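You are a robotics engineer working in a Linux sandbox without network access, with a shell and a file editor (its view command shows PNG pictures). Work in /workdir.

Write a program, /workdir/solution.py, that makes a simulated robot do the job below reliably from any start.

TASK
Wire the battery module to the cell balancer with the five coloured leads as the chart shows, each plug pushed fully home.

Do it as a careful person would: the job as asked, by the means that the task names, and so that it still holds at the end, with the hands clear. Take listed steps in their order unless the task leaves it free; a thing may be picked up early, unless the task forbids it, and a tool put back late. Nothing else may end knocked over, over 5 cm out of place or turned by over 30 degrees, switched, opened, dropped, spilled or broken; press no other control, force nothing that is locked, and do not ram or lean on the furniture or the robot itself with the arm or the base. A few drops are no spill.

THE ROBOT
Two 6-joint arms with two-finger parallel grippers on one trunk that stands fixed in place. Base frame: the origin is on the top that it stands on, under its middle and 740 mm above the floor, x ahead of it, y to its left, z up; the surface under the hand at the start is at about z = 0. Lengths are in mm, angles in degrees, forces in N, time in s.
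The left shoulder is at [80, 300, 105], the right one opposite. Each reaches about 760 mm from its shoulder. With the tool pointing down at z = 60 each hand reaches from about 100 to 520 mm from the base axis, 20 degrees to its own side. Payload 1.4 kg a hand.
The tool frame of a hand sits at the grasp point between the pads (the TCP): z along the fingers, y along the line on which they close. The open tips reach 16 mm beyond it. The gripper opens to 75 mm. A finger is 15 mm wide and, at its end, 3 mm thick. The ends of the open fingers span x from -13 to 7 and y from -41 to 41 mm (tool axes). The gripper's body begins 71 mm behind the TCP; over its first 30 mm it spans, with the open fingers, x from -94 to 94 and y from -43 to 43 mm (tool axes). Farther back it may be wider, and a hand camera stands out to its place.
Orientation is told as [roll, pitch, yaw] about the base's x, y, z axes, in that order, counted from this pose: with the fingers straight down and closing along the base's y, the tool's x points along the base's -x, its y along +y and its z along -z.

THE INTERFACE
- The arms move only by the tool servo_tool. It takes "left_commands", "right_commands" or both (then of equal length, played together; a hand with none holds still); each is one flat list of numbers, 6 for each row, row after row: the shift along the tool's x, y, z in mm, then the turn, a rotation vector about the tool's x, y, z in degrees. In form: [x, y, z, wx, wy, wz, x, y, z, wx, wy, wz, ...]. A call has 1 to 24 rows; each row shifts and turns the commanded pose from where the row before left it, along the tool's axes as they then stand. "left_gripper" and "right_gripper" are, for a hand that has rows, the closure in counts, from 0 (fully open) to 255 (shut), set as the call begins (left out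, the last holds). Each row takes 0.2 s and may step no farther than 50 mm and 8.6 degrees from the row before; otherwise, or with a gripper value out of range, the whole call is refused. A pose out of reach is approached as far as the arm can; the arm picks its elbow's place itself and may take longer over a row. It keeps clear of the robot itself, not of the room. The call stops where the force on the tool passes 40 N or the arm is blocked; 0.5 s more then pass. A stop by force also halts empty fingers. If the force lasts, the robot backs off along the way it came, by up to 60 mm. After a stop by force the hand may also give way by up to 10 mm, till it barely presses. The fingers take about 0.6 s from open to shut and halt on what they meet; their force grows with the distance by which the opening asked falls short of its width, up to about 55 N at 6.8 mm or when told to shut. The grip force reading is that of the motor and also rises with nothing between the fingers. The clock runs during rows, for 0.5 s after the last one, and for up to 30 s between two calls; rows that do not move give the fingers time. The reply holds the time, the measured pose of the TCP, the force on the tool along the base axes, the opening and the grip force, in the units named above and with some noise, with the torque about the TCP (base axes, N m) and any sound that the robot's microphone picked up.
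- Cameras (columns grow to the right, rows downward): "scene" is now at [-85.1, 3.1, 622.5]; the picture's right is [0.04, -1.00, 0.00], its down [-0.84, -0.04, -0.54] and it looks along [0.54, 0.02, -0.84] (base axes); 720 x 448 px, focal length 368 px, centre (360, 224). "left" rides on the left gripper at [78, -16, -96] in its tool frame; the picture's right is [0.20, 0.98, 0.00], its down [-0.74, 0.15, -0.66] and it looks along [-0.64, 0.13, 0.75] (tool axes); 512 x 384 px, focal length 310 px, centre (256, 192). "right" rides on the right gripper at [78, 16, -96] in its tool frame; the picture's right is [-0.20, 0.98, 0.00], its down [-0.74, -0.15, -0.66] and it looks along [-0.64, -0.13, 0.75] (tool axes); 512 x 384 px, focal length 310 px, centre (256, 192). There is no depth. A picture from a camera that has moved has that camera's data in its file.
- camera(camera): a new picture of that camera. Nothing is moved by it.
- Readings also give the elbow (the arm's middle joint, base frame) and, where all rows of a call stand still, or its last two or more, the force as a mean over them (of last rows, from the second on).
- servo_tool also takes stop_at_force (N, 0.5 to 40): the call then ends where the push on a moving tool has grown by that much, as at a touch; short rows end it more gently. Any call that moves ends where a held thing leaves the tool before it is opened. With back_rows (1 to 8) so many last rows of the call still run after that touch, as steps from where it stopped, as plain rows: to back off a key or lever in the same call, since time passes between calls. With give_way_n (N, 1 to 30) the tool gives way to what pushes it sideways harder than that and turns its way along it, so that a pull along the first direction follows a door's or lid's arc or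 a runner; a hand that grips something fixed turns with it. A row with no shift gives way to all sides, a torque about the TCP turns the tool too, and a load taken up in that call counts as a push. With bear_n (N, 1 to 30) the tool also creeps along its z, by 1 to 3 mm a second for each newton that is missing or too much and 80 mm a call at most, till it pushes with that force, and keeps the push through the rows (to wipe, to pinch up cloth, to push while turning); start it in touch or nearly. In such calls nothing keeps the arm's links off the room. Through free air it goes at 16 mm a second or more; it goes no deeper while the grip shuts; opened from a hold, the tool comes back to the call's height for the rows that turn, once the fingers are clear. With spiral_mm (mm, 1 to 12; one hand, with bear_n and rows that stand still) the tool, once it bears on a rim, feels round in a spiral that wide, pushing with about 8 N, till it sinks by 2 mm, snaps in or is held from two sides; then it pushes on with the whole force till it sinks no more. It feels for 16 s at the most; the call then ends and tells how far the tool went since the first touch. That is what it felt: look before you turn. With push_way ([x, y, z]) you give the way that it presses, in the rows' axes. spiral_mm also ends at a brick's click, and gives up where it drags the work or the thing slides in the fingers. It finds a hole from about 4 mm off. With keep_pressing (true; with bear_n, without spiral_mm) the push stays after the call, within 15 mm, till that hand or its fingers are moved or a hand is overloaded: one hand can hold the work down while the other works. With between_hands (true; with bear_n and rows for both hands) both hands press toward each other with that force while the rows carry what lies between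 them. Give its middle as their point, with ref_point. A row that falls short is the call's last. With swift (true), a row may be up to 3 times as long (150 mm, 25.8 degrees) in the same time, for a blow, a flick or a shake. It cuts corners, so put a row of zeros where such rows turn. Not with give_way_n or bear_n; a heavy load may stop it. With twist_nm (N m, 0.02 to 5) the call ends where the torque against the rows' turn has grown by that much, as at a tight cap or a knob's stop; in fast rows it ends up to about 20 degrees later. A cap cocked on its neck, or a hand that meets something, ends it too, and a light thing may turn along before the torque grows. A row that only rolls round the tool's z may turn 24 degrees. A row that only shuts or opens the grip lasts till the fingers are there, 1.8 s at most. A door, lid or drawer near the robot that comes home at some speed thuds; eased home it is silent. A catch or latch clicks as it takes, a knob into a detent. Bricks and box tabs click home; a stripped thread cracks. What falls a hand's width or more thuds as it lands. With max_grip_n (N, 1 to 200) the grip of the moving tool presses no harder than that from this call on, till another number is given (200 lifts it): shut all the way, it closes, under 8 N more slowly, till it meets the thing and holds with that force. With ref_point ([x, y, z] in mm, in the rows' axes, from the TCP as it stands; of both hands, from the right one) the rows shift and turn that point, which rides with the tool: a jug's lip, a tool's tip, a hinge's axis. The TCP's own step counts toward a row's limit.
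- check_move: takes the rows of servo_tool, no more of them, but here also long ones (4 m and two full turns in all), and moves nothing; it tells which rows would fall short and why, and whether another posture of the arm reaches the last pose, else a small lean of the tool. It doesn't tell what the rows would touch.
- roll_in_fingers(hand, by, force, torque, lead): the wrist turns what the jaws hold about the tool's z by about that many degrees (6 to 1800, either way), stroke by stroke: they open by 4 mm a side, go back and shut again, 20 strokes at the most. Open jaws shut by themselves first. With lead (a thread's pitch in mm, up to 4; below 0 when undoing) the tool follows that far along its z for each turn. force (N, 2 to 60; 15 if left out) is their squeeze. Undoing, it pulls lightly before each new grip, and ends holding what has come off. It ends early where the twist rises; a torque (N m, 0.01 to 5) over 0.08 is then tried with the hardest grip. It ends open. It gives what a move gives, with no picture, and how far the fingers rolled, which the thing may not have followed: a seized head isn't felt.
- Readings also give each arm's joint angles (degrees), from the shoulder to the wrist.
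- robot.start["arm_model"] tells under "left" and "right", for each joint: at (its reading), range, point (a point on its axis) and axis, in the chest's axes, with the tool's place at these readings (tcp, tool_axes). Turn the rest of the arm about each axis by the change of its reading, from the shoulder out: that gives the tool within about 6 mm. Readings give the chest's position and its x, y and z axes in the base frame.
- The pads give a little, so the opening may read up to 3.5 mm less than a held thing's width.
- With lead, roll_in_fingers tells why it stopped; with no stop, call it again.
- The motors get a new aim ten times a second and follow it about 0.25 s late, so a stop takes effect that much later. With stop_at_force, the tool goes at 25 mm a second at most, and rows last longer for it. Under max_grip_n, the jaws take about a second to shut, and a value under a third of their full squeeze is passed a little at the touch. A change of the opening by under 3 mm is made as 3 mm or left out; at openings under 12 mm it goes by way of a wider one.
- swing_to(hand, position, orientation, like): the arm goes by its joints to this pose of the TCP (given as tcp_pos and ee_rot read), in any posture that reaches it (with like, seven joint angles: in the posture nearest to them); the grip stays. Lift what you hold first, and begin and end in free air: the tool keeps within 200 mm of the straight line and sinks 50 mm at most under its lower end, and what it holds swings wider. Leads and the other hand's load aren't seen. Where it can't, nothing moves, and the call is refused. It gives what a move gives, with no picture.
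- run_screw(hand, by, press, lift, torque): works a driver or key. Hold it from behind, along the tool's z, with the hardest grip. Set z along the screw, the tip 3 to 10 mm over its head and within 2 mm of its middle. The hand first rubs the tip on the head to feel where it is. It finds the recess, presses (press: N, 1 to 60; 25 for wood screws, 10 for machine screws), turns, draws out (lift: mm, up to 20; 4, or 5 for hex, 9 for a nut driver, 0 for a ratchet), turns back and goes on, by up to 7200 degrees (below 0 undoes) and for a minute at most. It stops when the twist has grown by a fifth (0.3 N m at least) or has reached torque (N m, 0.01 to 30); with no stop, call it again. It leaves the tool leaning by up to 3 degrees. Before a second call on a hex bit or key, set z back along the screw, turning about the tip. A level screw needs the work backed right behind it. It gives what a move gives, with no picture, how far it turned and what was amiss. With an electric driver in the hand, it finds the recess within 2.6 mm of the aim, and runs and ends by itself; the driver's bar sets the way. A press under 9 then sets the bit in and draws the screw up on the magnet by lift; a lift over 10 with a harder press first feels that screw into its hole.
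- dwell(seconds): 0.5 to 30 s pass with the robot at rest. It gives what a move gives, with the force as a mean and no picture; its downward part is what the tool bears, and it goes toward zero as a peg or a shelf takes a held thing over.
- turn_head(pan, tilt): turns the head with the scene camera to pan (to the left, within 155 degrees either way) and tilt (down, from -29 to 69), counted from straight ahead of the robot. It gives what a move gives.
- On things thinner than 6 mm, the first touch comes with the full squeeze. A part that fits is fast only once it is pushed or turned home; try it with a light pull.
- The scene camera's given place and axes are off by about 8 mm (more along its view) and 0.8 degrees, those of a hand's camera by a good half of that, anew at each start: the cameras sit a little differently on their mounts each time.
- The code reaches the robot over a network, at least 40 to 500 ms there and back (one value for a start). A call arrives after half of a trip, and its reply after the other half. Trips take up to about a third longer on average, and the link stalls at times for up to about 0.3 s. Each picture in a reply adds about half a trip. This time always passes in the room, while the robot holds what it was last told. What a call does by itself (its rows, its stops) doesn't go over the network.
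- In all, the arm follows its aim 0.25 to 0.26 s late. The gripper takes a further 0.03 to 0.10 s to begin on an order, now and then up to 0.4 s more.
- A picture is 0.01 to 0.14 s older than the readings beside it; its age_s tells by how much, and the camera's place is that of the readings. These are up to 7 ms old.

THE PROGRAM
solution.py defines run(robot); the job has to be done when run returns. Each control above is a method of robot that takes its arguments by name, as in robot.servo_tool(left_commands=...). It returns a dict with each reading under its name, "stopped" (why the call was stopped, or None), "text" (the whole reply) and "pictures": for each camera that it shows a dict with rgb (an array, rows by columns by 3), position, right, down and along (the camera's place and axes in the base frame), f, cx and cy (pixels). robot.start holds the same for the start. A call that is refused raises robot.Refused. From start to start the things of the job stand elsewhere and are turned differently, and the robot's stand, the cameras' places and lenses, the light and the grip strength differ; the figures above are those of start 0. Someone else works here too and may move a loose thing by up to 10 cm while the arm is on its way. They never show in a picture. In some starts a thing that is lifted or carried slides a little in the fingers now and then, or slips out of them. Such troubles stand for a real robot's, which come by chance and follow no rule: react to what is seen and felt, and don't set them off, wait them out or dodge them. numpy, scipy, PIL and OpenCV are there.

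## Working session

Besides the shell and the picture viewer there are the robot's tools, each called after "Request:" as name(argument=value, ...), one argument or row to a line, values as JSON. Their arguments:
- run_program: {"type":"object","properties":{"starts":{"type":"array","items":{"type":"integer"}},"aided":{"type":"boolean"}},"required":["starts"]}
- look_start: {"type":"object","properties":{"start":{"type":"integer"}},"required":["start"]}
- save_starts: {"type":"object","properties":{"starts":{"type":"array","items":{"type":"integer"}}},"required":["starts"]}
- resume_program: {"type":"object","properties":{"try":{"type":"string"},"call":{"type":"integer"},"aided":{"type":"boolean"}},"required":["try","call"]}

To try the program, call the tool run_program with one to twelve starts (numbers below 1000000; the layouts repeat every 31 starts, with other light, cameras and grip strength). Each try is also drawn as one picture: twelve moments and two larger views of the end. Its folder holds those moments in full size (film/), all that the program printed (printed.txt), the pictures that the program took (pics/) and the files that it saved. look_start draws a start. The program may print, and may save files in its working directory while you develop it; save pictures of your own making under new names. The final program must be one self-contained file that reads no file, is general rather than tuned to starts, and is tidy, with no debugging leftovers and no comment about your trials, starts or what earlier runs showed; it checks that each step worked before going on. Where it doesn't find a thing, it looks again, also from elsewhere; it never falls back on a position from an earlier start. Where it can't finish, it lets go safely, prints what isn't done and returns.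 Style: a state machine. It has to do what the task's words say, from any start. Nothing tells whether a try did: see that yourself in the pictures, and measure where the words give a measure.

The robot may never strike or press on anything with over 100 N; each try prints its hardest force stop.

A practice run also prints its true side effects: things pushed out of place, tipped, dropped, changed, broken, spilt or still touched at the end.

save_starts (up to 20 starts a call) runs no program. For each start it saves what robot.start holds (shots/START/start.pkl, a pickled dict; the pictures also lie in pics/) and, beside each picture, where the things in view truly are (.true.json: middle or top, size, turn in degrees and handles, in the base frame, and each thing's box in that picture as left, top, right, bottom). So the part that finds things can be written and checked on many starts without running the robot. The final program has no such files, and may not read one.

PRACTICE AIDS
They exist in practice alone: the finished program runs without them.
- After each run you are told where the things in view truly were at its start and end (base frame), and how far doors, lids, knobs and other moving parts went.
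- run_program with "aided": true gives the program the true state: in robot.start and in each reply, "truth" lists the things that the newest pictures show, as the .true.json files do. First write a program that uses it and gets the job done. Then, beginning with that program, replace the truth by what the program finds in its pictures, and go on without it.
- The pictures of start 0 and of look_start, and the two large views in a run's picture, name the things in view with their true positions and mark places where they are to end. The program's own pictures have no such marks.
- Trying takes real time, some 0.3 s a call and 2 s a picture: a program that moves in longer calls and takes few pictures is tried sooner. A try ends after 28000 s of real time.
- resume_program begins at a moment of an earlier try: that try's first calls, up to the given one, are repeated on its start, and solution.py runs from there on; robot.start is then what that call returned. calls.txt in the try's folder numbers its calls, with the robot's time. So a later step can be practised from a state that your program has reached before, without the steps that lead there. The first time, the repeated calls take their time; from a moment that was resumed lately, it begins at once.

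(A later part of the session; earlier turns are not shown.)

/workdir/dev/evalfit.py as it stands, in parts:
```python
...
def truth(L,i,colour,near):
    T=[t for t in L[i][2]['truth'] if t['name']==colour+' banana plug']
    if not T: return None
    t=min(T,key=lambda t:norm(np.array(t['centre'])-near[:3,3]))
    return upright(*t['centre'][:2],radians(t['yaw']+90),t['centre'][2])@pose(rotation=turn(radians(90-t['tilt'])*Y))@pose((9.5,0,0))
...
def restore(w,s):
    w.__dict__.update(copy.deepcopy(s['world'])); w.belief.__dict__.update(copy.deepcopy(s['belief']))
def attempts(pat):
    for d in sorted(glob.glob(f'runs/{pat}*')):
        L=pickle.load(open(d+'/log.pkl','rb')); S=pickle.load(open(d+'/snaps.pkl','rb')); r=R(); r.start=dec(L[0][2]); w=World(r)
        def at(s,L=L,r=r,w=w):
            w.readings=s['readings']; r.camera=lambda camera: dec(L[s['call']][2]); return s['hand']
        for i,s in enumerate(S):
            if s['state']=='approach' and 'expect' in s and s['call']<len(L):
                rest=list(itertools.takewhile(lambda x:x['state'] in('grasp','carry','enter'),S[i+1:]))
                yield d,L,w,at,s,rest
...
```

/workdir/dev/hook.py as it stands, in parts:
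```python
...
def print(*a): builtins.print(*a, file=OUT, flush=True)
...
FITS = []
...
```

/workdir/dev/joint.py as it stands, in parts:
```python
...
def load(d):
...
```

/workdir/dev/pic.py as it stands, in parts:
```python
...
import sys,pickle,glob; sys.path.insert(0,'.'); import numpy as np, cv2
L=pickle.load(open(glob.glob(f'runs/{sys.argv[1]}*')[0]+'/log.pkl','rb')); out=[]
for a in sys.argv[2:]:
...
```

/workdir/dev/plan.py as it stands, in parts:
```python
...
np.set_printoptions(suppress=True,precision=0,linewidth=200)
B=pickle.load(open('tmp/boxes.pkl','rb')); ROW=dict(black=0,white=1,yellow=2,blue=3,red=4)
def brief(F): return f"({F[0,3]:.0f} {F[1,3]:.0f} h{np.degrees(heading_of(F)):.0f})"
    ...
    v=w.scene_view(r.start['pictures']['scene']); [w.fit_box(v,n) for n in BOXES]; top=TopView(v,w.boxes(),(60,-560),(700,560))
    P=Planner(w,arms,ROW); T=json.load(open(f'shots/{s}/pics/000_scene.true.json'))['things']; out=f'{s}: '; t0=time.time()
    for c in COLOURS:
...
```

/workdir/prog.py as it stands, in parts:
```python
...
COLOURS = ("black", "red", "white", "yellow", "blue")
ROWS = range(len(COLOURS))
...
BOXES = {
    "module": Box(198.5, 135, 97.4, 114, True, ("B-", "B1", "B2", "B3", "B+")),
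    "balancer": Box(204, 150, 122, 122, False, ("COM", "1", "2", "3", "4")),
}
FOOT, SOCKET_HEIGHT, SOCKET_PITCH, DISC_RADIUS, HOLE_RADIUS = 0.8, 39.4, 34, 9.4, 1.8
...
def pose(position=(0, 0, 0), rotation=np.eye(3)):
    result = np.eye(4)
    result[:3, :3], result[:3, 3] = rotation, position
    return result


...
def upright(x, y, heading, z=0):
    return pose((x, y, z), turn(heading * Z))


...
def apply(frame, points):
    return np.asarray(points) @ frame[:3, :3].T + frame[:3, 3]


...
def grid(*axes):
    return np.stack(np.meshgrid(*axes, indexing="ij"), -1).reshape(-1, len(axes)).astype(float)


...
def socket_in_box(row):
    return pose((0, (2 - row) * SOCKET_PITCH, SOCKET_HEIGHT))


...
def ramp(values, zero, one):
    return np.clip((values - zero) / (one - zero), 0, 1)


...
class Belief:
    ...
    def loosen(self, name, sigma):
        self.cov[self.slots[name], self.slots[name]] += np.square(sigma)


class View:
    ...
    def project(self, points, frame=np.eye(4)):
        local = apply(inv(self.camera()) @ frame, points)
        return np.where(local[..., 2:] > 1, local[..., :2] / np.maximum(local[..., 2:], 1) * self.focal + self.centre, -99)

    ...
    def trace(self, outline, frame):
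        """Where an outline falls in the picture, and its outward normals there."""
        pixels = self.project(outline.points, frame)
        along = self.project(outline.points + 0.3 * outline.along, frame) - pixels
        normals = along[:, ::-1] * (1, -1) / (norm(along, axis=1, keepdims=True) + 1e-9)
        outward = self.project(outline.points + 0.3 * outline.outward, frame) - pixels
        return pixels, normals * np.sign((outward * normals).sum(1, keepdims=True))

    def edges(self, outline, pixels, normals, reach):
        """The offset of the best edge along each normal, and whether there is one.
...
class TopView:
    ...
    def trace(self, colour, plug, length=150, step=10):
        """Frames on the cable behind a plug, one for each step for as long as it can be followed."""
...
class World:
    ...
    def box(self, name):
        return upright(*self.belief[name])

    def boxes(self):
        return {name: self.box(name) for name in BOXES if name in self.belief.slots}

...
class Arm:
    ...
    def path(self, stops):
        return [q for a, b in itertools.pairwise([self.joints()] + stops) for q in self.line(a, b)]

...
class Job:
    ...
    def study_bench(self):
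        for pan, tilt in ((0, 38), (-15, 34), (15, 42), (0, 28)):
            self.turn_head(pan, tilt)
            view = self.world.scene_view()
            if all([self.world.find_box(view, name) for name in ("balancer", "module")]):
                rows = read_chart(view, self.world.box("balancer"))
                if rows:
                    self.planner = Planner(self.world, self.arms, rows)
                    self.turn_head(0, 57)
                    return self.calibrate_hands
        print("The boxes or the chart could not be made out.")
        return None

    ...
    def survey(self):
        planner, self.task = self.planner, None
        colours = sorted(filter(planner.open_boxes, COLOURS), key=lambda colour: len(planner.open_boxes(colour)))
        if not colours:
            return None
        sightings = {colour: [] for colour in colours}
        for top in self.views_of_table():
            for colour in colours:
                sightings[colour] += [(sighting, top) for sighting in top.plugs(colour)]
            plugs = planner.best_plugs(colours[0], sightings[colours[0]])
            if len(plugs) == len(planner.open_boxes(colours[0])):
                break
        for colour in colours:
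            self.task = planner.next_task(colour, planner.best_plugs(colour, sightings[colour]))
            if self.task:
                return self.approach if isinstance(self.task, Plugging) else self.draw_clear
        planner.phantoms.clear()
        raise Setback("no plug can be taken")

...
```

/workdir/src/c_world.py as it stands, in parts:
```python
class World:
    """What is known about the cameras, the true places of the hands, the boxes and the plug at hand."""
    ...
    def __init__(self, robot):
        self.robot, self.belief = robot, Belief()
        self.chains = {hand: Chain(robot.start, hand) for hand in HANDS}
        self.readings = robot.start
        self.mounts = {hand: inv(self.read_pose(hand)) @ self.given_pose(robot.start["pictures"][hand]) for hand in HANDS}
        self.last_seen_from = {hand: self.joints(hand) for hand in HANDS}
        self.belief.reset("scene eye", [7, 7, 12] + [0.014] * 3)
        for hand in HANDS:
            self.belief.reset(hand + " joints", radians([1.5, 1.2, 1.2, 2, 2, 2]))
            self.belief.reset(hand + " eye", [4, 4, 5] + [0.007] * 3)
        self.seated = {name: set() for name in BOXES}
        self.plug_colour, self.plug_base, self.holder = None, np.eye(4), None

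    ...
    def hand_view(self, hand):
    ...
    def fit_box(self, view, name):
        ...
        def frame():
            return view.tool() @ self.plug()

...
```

View /workdir/tmp/a.png

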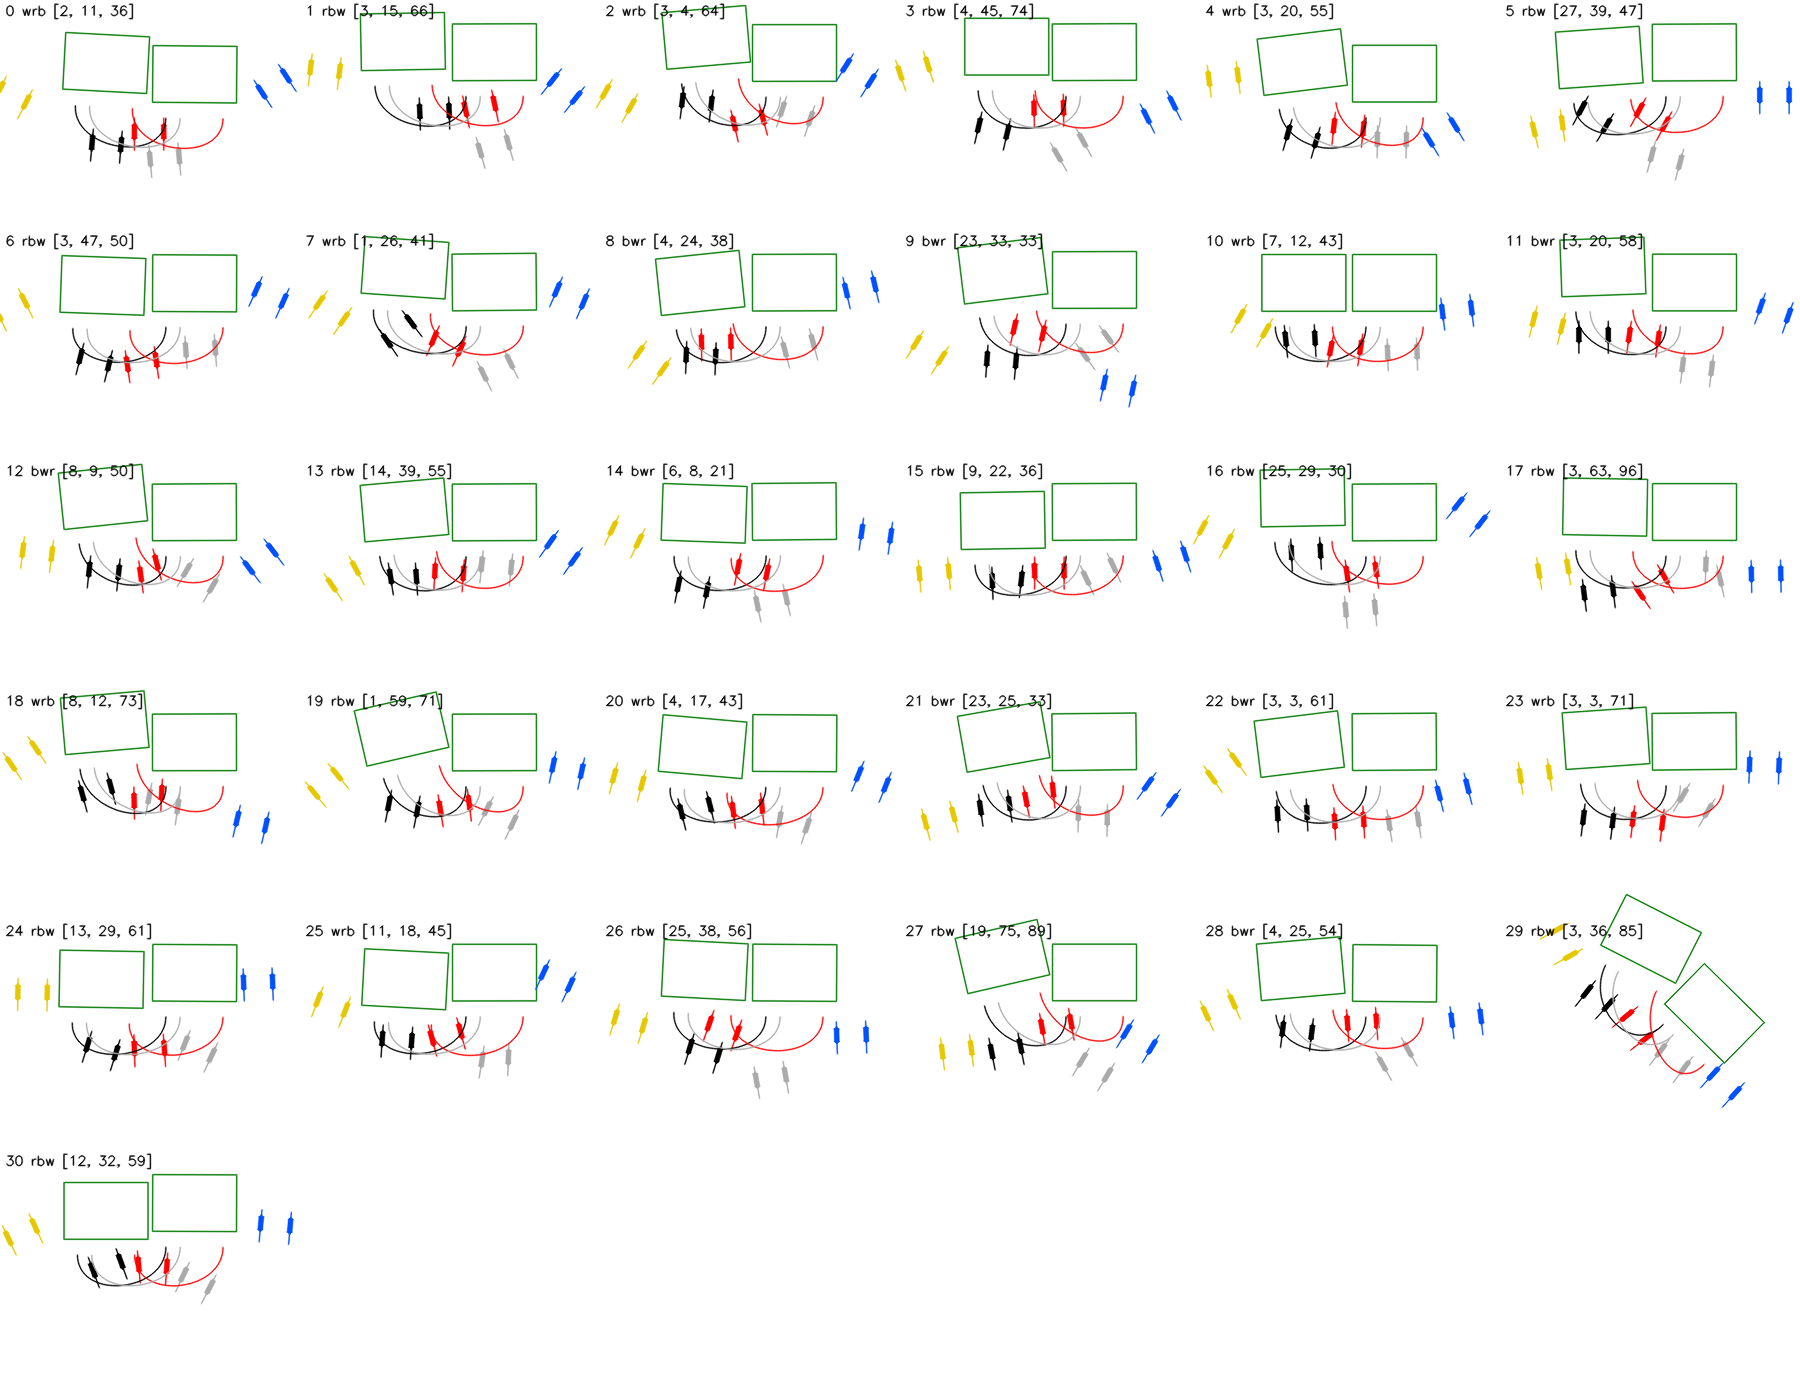

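```bash
cd /workdir && cat > dev/order.py <<'E'
import sys,pickle,glob,json; sys.path.insert(0,'.')
from prog import *
rows=dict(black=0,white=1,yellow=2,blue=3,red=4); B=pickle.load(open('tmp/boxes.pkl','rb'))
def arch(a,b,out=110):
    t=np.linspace(0,1,40)[:,None]; u=a[:2,0]; v=b[:2,0]; a,b=a[:2,3]-37*u,b[:2,3]-37*v
    return (1-t)**3*a+3*t*(1-t)**2*(a-out*u)+3*t*t*(1-t)*(b-out*v)+t**3*b
tot=[]
for s in range(31):
    T=json.load(open(f'shots/{s}/pics/000_scene.true.json'))['things']
    P=[(c,upright(*t['centre'][:2],radians(t['yaw']+90),6)@pose((9.5,0,0))) for c in COLOURS for t in T if t['name']==c+' banana plug']
    A={c:arch(*[F@socket_in_box(rows[c]) for F in B[s]]) for c in COLOURS}
    C={(a,i):float(ramp(norm(A[a][:,None]-apply(p,grid(range(-40,19,6),0,0))[:,:2],axis=-1).min(),28,10))*(a!=c) for a in COLOURS for i,(c,p) in enumerate(P)}
    # best order of finishing; each lead's worse plug is taken before any arch exists
    def plan(order): return [min(sum(C[a,i] for a in order[:k]) for i,(c,_) in enumerate(P) if c==b) for k,b in enumerate(order) if any(c==b for c,_ in P)]
    best=min(itertools.permutations(COLOURS),key=lambda o:sum(plan(o)))
    def whole(order): return [sum(C[a,i] for a in order[:k]) for k,b in enumerate(order) for i,(c,_) in enumerate(P) if c==b]
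    w=min(sum(np.minimum(whole(o),1)) for o in itertools.permutations(COLOURS))
    left=list(range(len(P))); done=[]; cov=[]; seq=''
    while left:
        def score(i):
            c=P[i][0]; last=sum(P[k][0]==c for k in left)==1
            return 1000*last*sum(C[c,k] for k in left)-400*last-150*sum(C[a,i] for a in COLOURS if a not in done)
        i=min(left,key=score); left.remove(i); cov.append(min(1,sum(C[a,i] for a in done))); seq+=P[i][0][:3].replace('bla','k').replace('blu','b')[0]
        if all(P[k][0]!=P[i][0] for k in left): done.append(P[i][0])
    tot.append((w,sum(cov),sum(np.minimum(plan(best),1)))); print(s,seq,np.round(tot[-1],1),end=' | ')
print('\nlead by lead, greedy, optimum',np.mean(tot,0))
E
python3 dev/order.py
```

```text
0 rwkybrkwyb [2. 1. 1.] | 1 krkrwwyybb [1.  0.5 0. ] | 2 rwkybrwkyb [2. 1. 1.] | 3 wrrkkwyybb [1. 0. 0.] | 4 rwkkwbrbyy [2.  0.3 0.3] | 5 rrkkwwyybb [0. 0. 0.] | 6 rwkrkwyybb [2. 1. 1.] | 7 rkwrkwyybb [1.4 0.4 0.4] | 8 wrkkwryybb [1.5 0.5 0.5] | 9 wrkwrkyybb [1.1 0.1 0.1] | 10 rwkyrkwybb [2.7 1.  1. ] | 11 rwrkwkyybb [1.6 0.6 0.5] | 12 rwkyybbwrk [2.  1.5 0.8] | 13 rkwrkwyybb [1. 0. 0.] | 14 rwkwrkyybb [1.3 0.2 0.1] | 15 kwrkwryybb [1.2 0.2 0.2] | 16 rrkkwwyybb [0. 0. 0.] | 17 rkwyrwkybb [1.8 1.  0.6] | 18 rwkwrkyybb [2.  0.5 0.5] | 19 rwkrkwyybb [1.8 0.8 0.8] | 20 rwkybrkwyb [2. 1. 1.] | 21 wrkwrkyybb [1.4 0.  0. ] | 22 rwkrkwyybb [2. 1. 1.] | 23 rkwrwkyybb [1. 0. 0.] | 24 rkwrkwyybb [1.8 0.8 0.8] | 25 rkwyybbrkw [2.  1.2 1. ] | 26 rrkkwwyybb [0. 0. 0.] | 27 rkwbrkwbyy [1.1 0.  0. ] | 28 kwrkwryybb [1.3 0.3 0.3] | 29 rwkrwkyybb [2. 1. 1.] | 30 rwkyybrkwb [1.8 1.  0.2] | 
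lead by lead, greedy, optimum [1.47579261 0.54283217 0.45601622]
```

```bash
cd /workdir && cat > dev/order.py <<'E'
import sys,pickle,glob,json; sys.path.insert(0,'.')
from prog import *
rows=dict(black=0,white=1,yellow=2,blue=3,red=4); B=pickle.load(open('tmp/boxes.pkl','rb'))
def arch(a,b,out=110):
    t=np.linspace(0,1,40)[:,None]; u=a[:2,0]; v=b[:2,0]; a,b=a[:2,3]-37*u,b[:2,3]-37*v
    return (1-t)**3*a+3*t*(1-t)**2*(a-out*u)+3*t*t*(1-t)*(b-out*v)+t**3*b
tot=[]
for s in range(31):
    T=json.load(open(f'shots/{s}/pics/000_scene.true.json'))['things']
    P=[(c,upright(*t['centre'][:2],radians(t['yaw']+90),6)@pose((9.5,0,0))) for c in COLOURS for t in T if t['name']==c+' banana plug']
    P.sort(key=lambda p:(p[0],-apply(inv(B[s][1]),p[1][:3,3])[1])); box=[int(i>0 and P[i-1][0]==c) for i,(c,_) in enumerate(P)]
    cover=lambda A,p: float(ramp(norm(A[:,None,:2]-apply(p,grid(range(-40,19,6),0,0))[:,:2],axis=-1).min(),26,10))
    C={(a,i):cover(arch(*[F@socket_in_box(rows[a]) for F in B[s]]),p)*(a!=c) for a in COLOURS for i,(c,p) in enumerate(P)}
    TL={(k,i):cover(apply(B[s][box[k]]@socket_in_box(rows[P[k][0]]),grid(range(-130,-30,8),0,0)),p)*(P[k][0]!=c) for k in range(len(P)) for i,(c,p) in enumerate(P)}
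    def cost(i,left):
        done=[k for k in range(len(P)) if k not in left]; openc={P[k][0] for k in left}
        return min(1,sum(TL[k,i] if P[k][0] in openc else C[P[k][0],i]/2 for k in done))
    def solve(pen):
        @functools.cache
        def best(left):
            if not left: return 0,0,''
            half=sum(sum(P[k][0]==c for k in left)==1 for c in COLOURS); out=[]
            for i in left:
                a,b,q=best(left-{i}); c=cost(i,left); out.append((a+c+pen*max(half-1,0)+pen*(half==1 and sum(P[k][0]==P[i][0] for k in left)==2),b+c,P[i][0][:3].replace('bla','k').replace('blu','b')[0]+q))
            return min(out)
        return best(frozenset(range(len(P))))
    r=[solve(p) for p in (10,.1,.001)]; tot.append([x[1] for x in r]); print(s,r[0][2],r[1][2],np.round(tot[-1],1),end=' | ')
print('\nlead by lead, penalised, optimum',np.mean(tot,0))
E
python3 dev/order.py
```

```text
0 rrkkbbwwyy rwrkkwbbyy [2. 1. 1.] | 1 kkwwrrbbyy krkwrwbbyy [1. 0. 0.] | 2 kkwwbbrryy krkwwrbbyy [2. 1. 1.] | 3 rrbbkkwwyy rwrkkwbbyy [1. 0. 0.] | 4 kkwwbbrryy kkrwwbbryy [2. 1. 1.] | 5 rrkkwwbbyy rrkkwwbbyy [0. 0. 0.] | 6 kkwwbbrryy krkwwrbbyy [2. 1. 1.] | 7 rrkkwwbbyy rwrwkkbbyy [1.3 0.3 0.3] | 8 kkwwrrbbyy krkwwrbbyy [1.4 0.4 0.4] | 9 kkwwrrbbyy kkrwwrbbyy [0.8 0.1 0. ] | 10 kkwwbbrryy rwrkykwybb [2.7 1.  1. ] | 11 rrbbkkwwyy rwrkkwbbyy [1.5 0.5 0.5] | 12 kkwwbbrryy krkwwrbbyy [2. 1. 1.] | 13 rrkkbbwwyy rwrkkwbbyy [1. 0. 0.] | 14 kkwwrrbbyy krkwwrbbyy [1.1 0.1 0. ] | 15 kkwwrrbbyy kwrkwrbbyy [1.1 0.1 0.1] | 16 rrkkwwbbyy rrkkwwbbyy [0. 0. 0.] | 17 rrkkwwbbyy rwrkkwbbyy [1.7 0.7 0.6] | 18 rrbbkkwwyy rwrkkwbbyy [2. 1. 1.] | 19 rrbbkkwwyy rwrkwkbbyy [1.8 0.9 0.8] | 20 kkwwbbrryy krkwwrbbyy [2. 1. 1.] | 21 kkwwrrbbyy krwwrkbbyy [1.2 0.  0. ] | 22 kkwwbbrryy krkwwrbbyy [2. 1.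 1.] | 23 rrbbkkwwyy rwrkkwbbyy [1. 0. 0.] | 24 rrkkbbwwyy krwrkwbbyy [1.8 0.8 0.8] | 25 kkwwbbrryy krkwwrbbyy [2. 1. 1.] | 26 rrkkbbwwyy rrkkbbwwyy [0. 0. 0.] | 27 rrkkwwbbyy rbwrbkkwyy [0.9 0.  0. ] | 28 kkwwrrbbyy kkrwwrbbyy [1.2 0.5 0.4] | 29 kkwwbbrryy krkwwrbbyy [2. 1. 1.] | 30 rrkkbbwwyy kwrwrkbbyy [1.8 0.1 0.1] | 
lead by lead, penalised, optimum [1.42398359 0.4944176  0.47814939]
```

```bash
cd /workdir
cat > dev/dims.py <<'E'
# refit the box constants on recorded hand pictures
import sys; sys.path.insert(0,'dev'); from evalfit import *
import collections
np.set_printoptions(precision=2,formatter={'float':'{:5.2f}'.format})
rows=collections.defaultdict(list); hits=collections.defaultdict(list)
for d in sorted(glob.glob('runs/013*')):
    L=pickle.load(open(d+'/log.pkl','rb')); S=pickle.load(open(d+'/snaps.pkl','rb')); r=R(); r.start=dec(L[0][2]); w=World(r)
    for s in S:
        if s['state'] not in('approach','carry','calibrate_hands','survey') or s['call']>=len(L): continue
        restore(w,s); w.holder=None; w.readings=s['readings']; r.camera=lambda camera: dec(L[s['call']][2]); w.belief.loosen(s['hand']+' joints',radians([.3]*6)); v=w.hand_view(s['hand'])
        for n in BOXES:
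            k=len(FITS); ok=w.fit_box(v,n)
            if len(FITS)>k: hits[n].append(round(FITS[-1][0].hits,2))
            if not ok: continue
            f=FITS[-1][0]; o=f.outline; px,nr=v.trace(o,f.frame()); m,found=v.edges(o,px,nr,2)
            gain=((v.project(o.points+.1*o.outward,f.frame())-px)*nr).sum(1)/.1; P=o.points; b=BOXES[n]
            rad=np.min([norm(P-socket_in_box(k)[:3,3],axis=1) for k in ROWS],0)
            kind=np.where(rad<3,'hole',np.where(rad<11,'disc',np.where(np.abs(P[:,2]-FOOT)<.01,'foot',np.where(np.abs(P[:,2]-b.face_top)<.01,'top','side'))))
            for kk in set(kind):
                sel=(kind==kk)&found&(np.abs(m)<1.5)
                if sel.sum()>4:
                    rows[n,kk].append(np.median(m[sel]/gain[sel]))
                    if kk in('disc','hole'): rows[n,kk+' z'].append(np.mean((m/gain*o.outward[:,2])[sel])*2)
for k,v in sorted(rows.items()): print(*k,len(v),np.round([np.median(v),np.std(v)],2))
for k,v in hits.items(): print(k,np.percentile(v,[0,3,10,25,50,90]))
E
python3 dev/dims.py
```

```text
balancer disc 42 [-0.10  0.10]
balancer disc z 42 [-0.08  0.10]
balancer foot 34 [-0.63  0.31]
balancer hole 42 [ 0.46  0.10]
balancer hole z 42 [-0.25  0.18]
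balancer side 36 [ 0.25  0.34]
balancer top 9 [ 0.17  0.10]
module disc 53 [-0.03  0.08]
module disc z 53 [-0.14  0.07]
module foot 53 [-0.29  0.21]
module hole 53 [ 0.46  0.14]
module hole z 53 [-0.20  0.15]
module side 42 [-0.16  0.32]
module top 35 [ 0.07  0.34]
module [ 0.60  0.63  0.67  0.74  0.79  0.92]
balancer [ 0.49  0.52  0.56  0.64  0.68  0.86]
```

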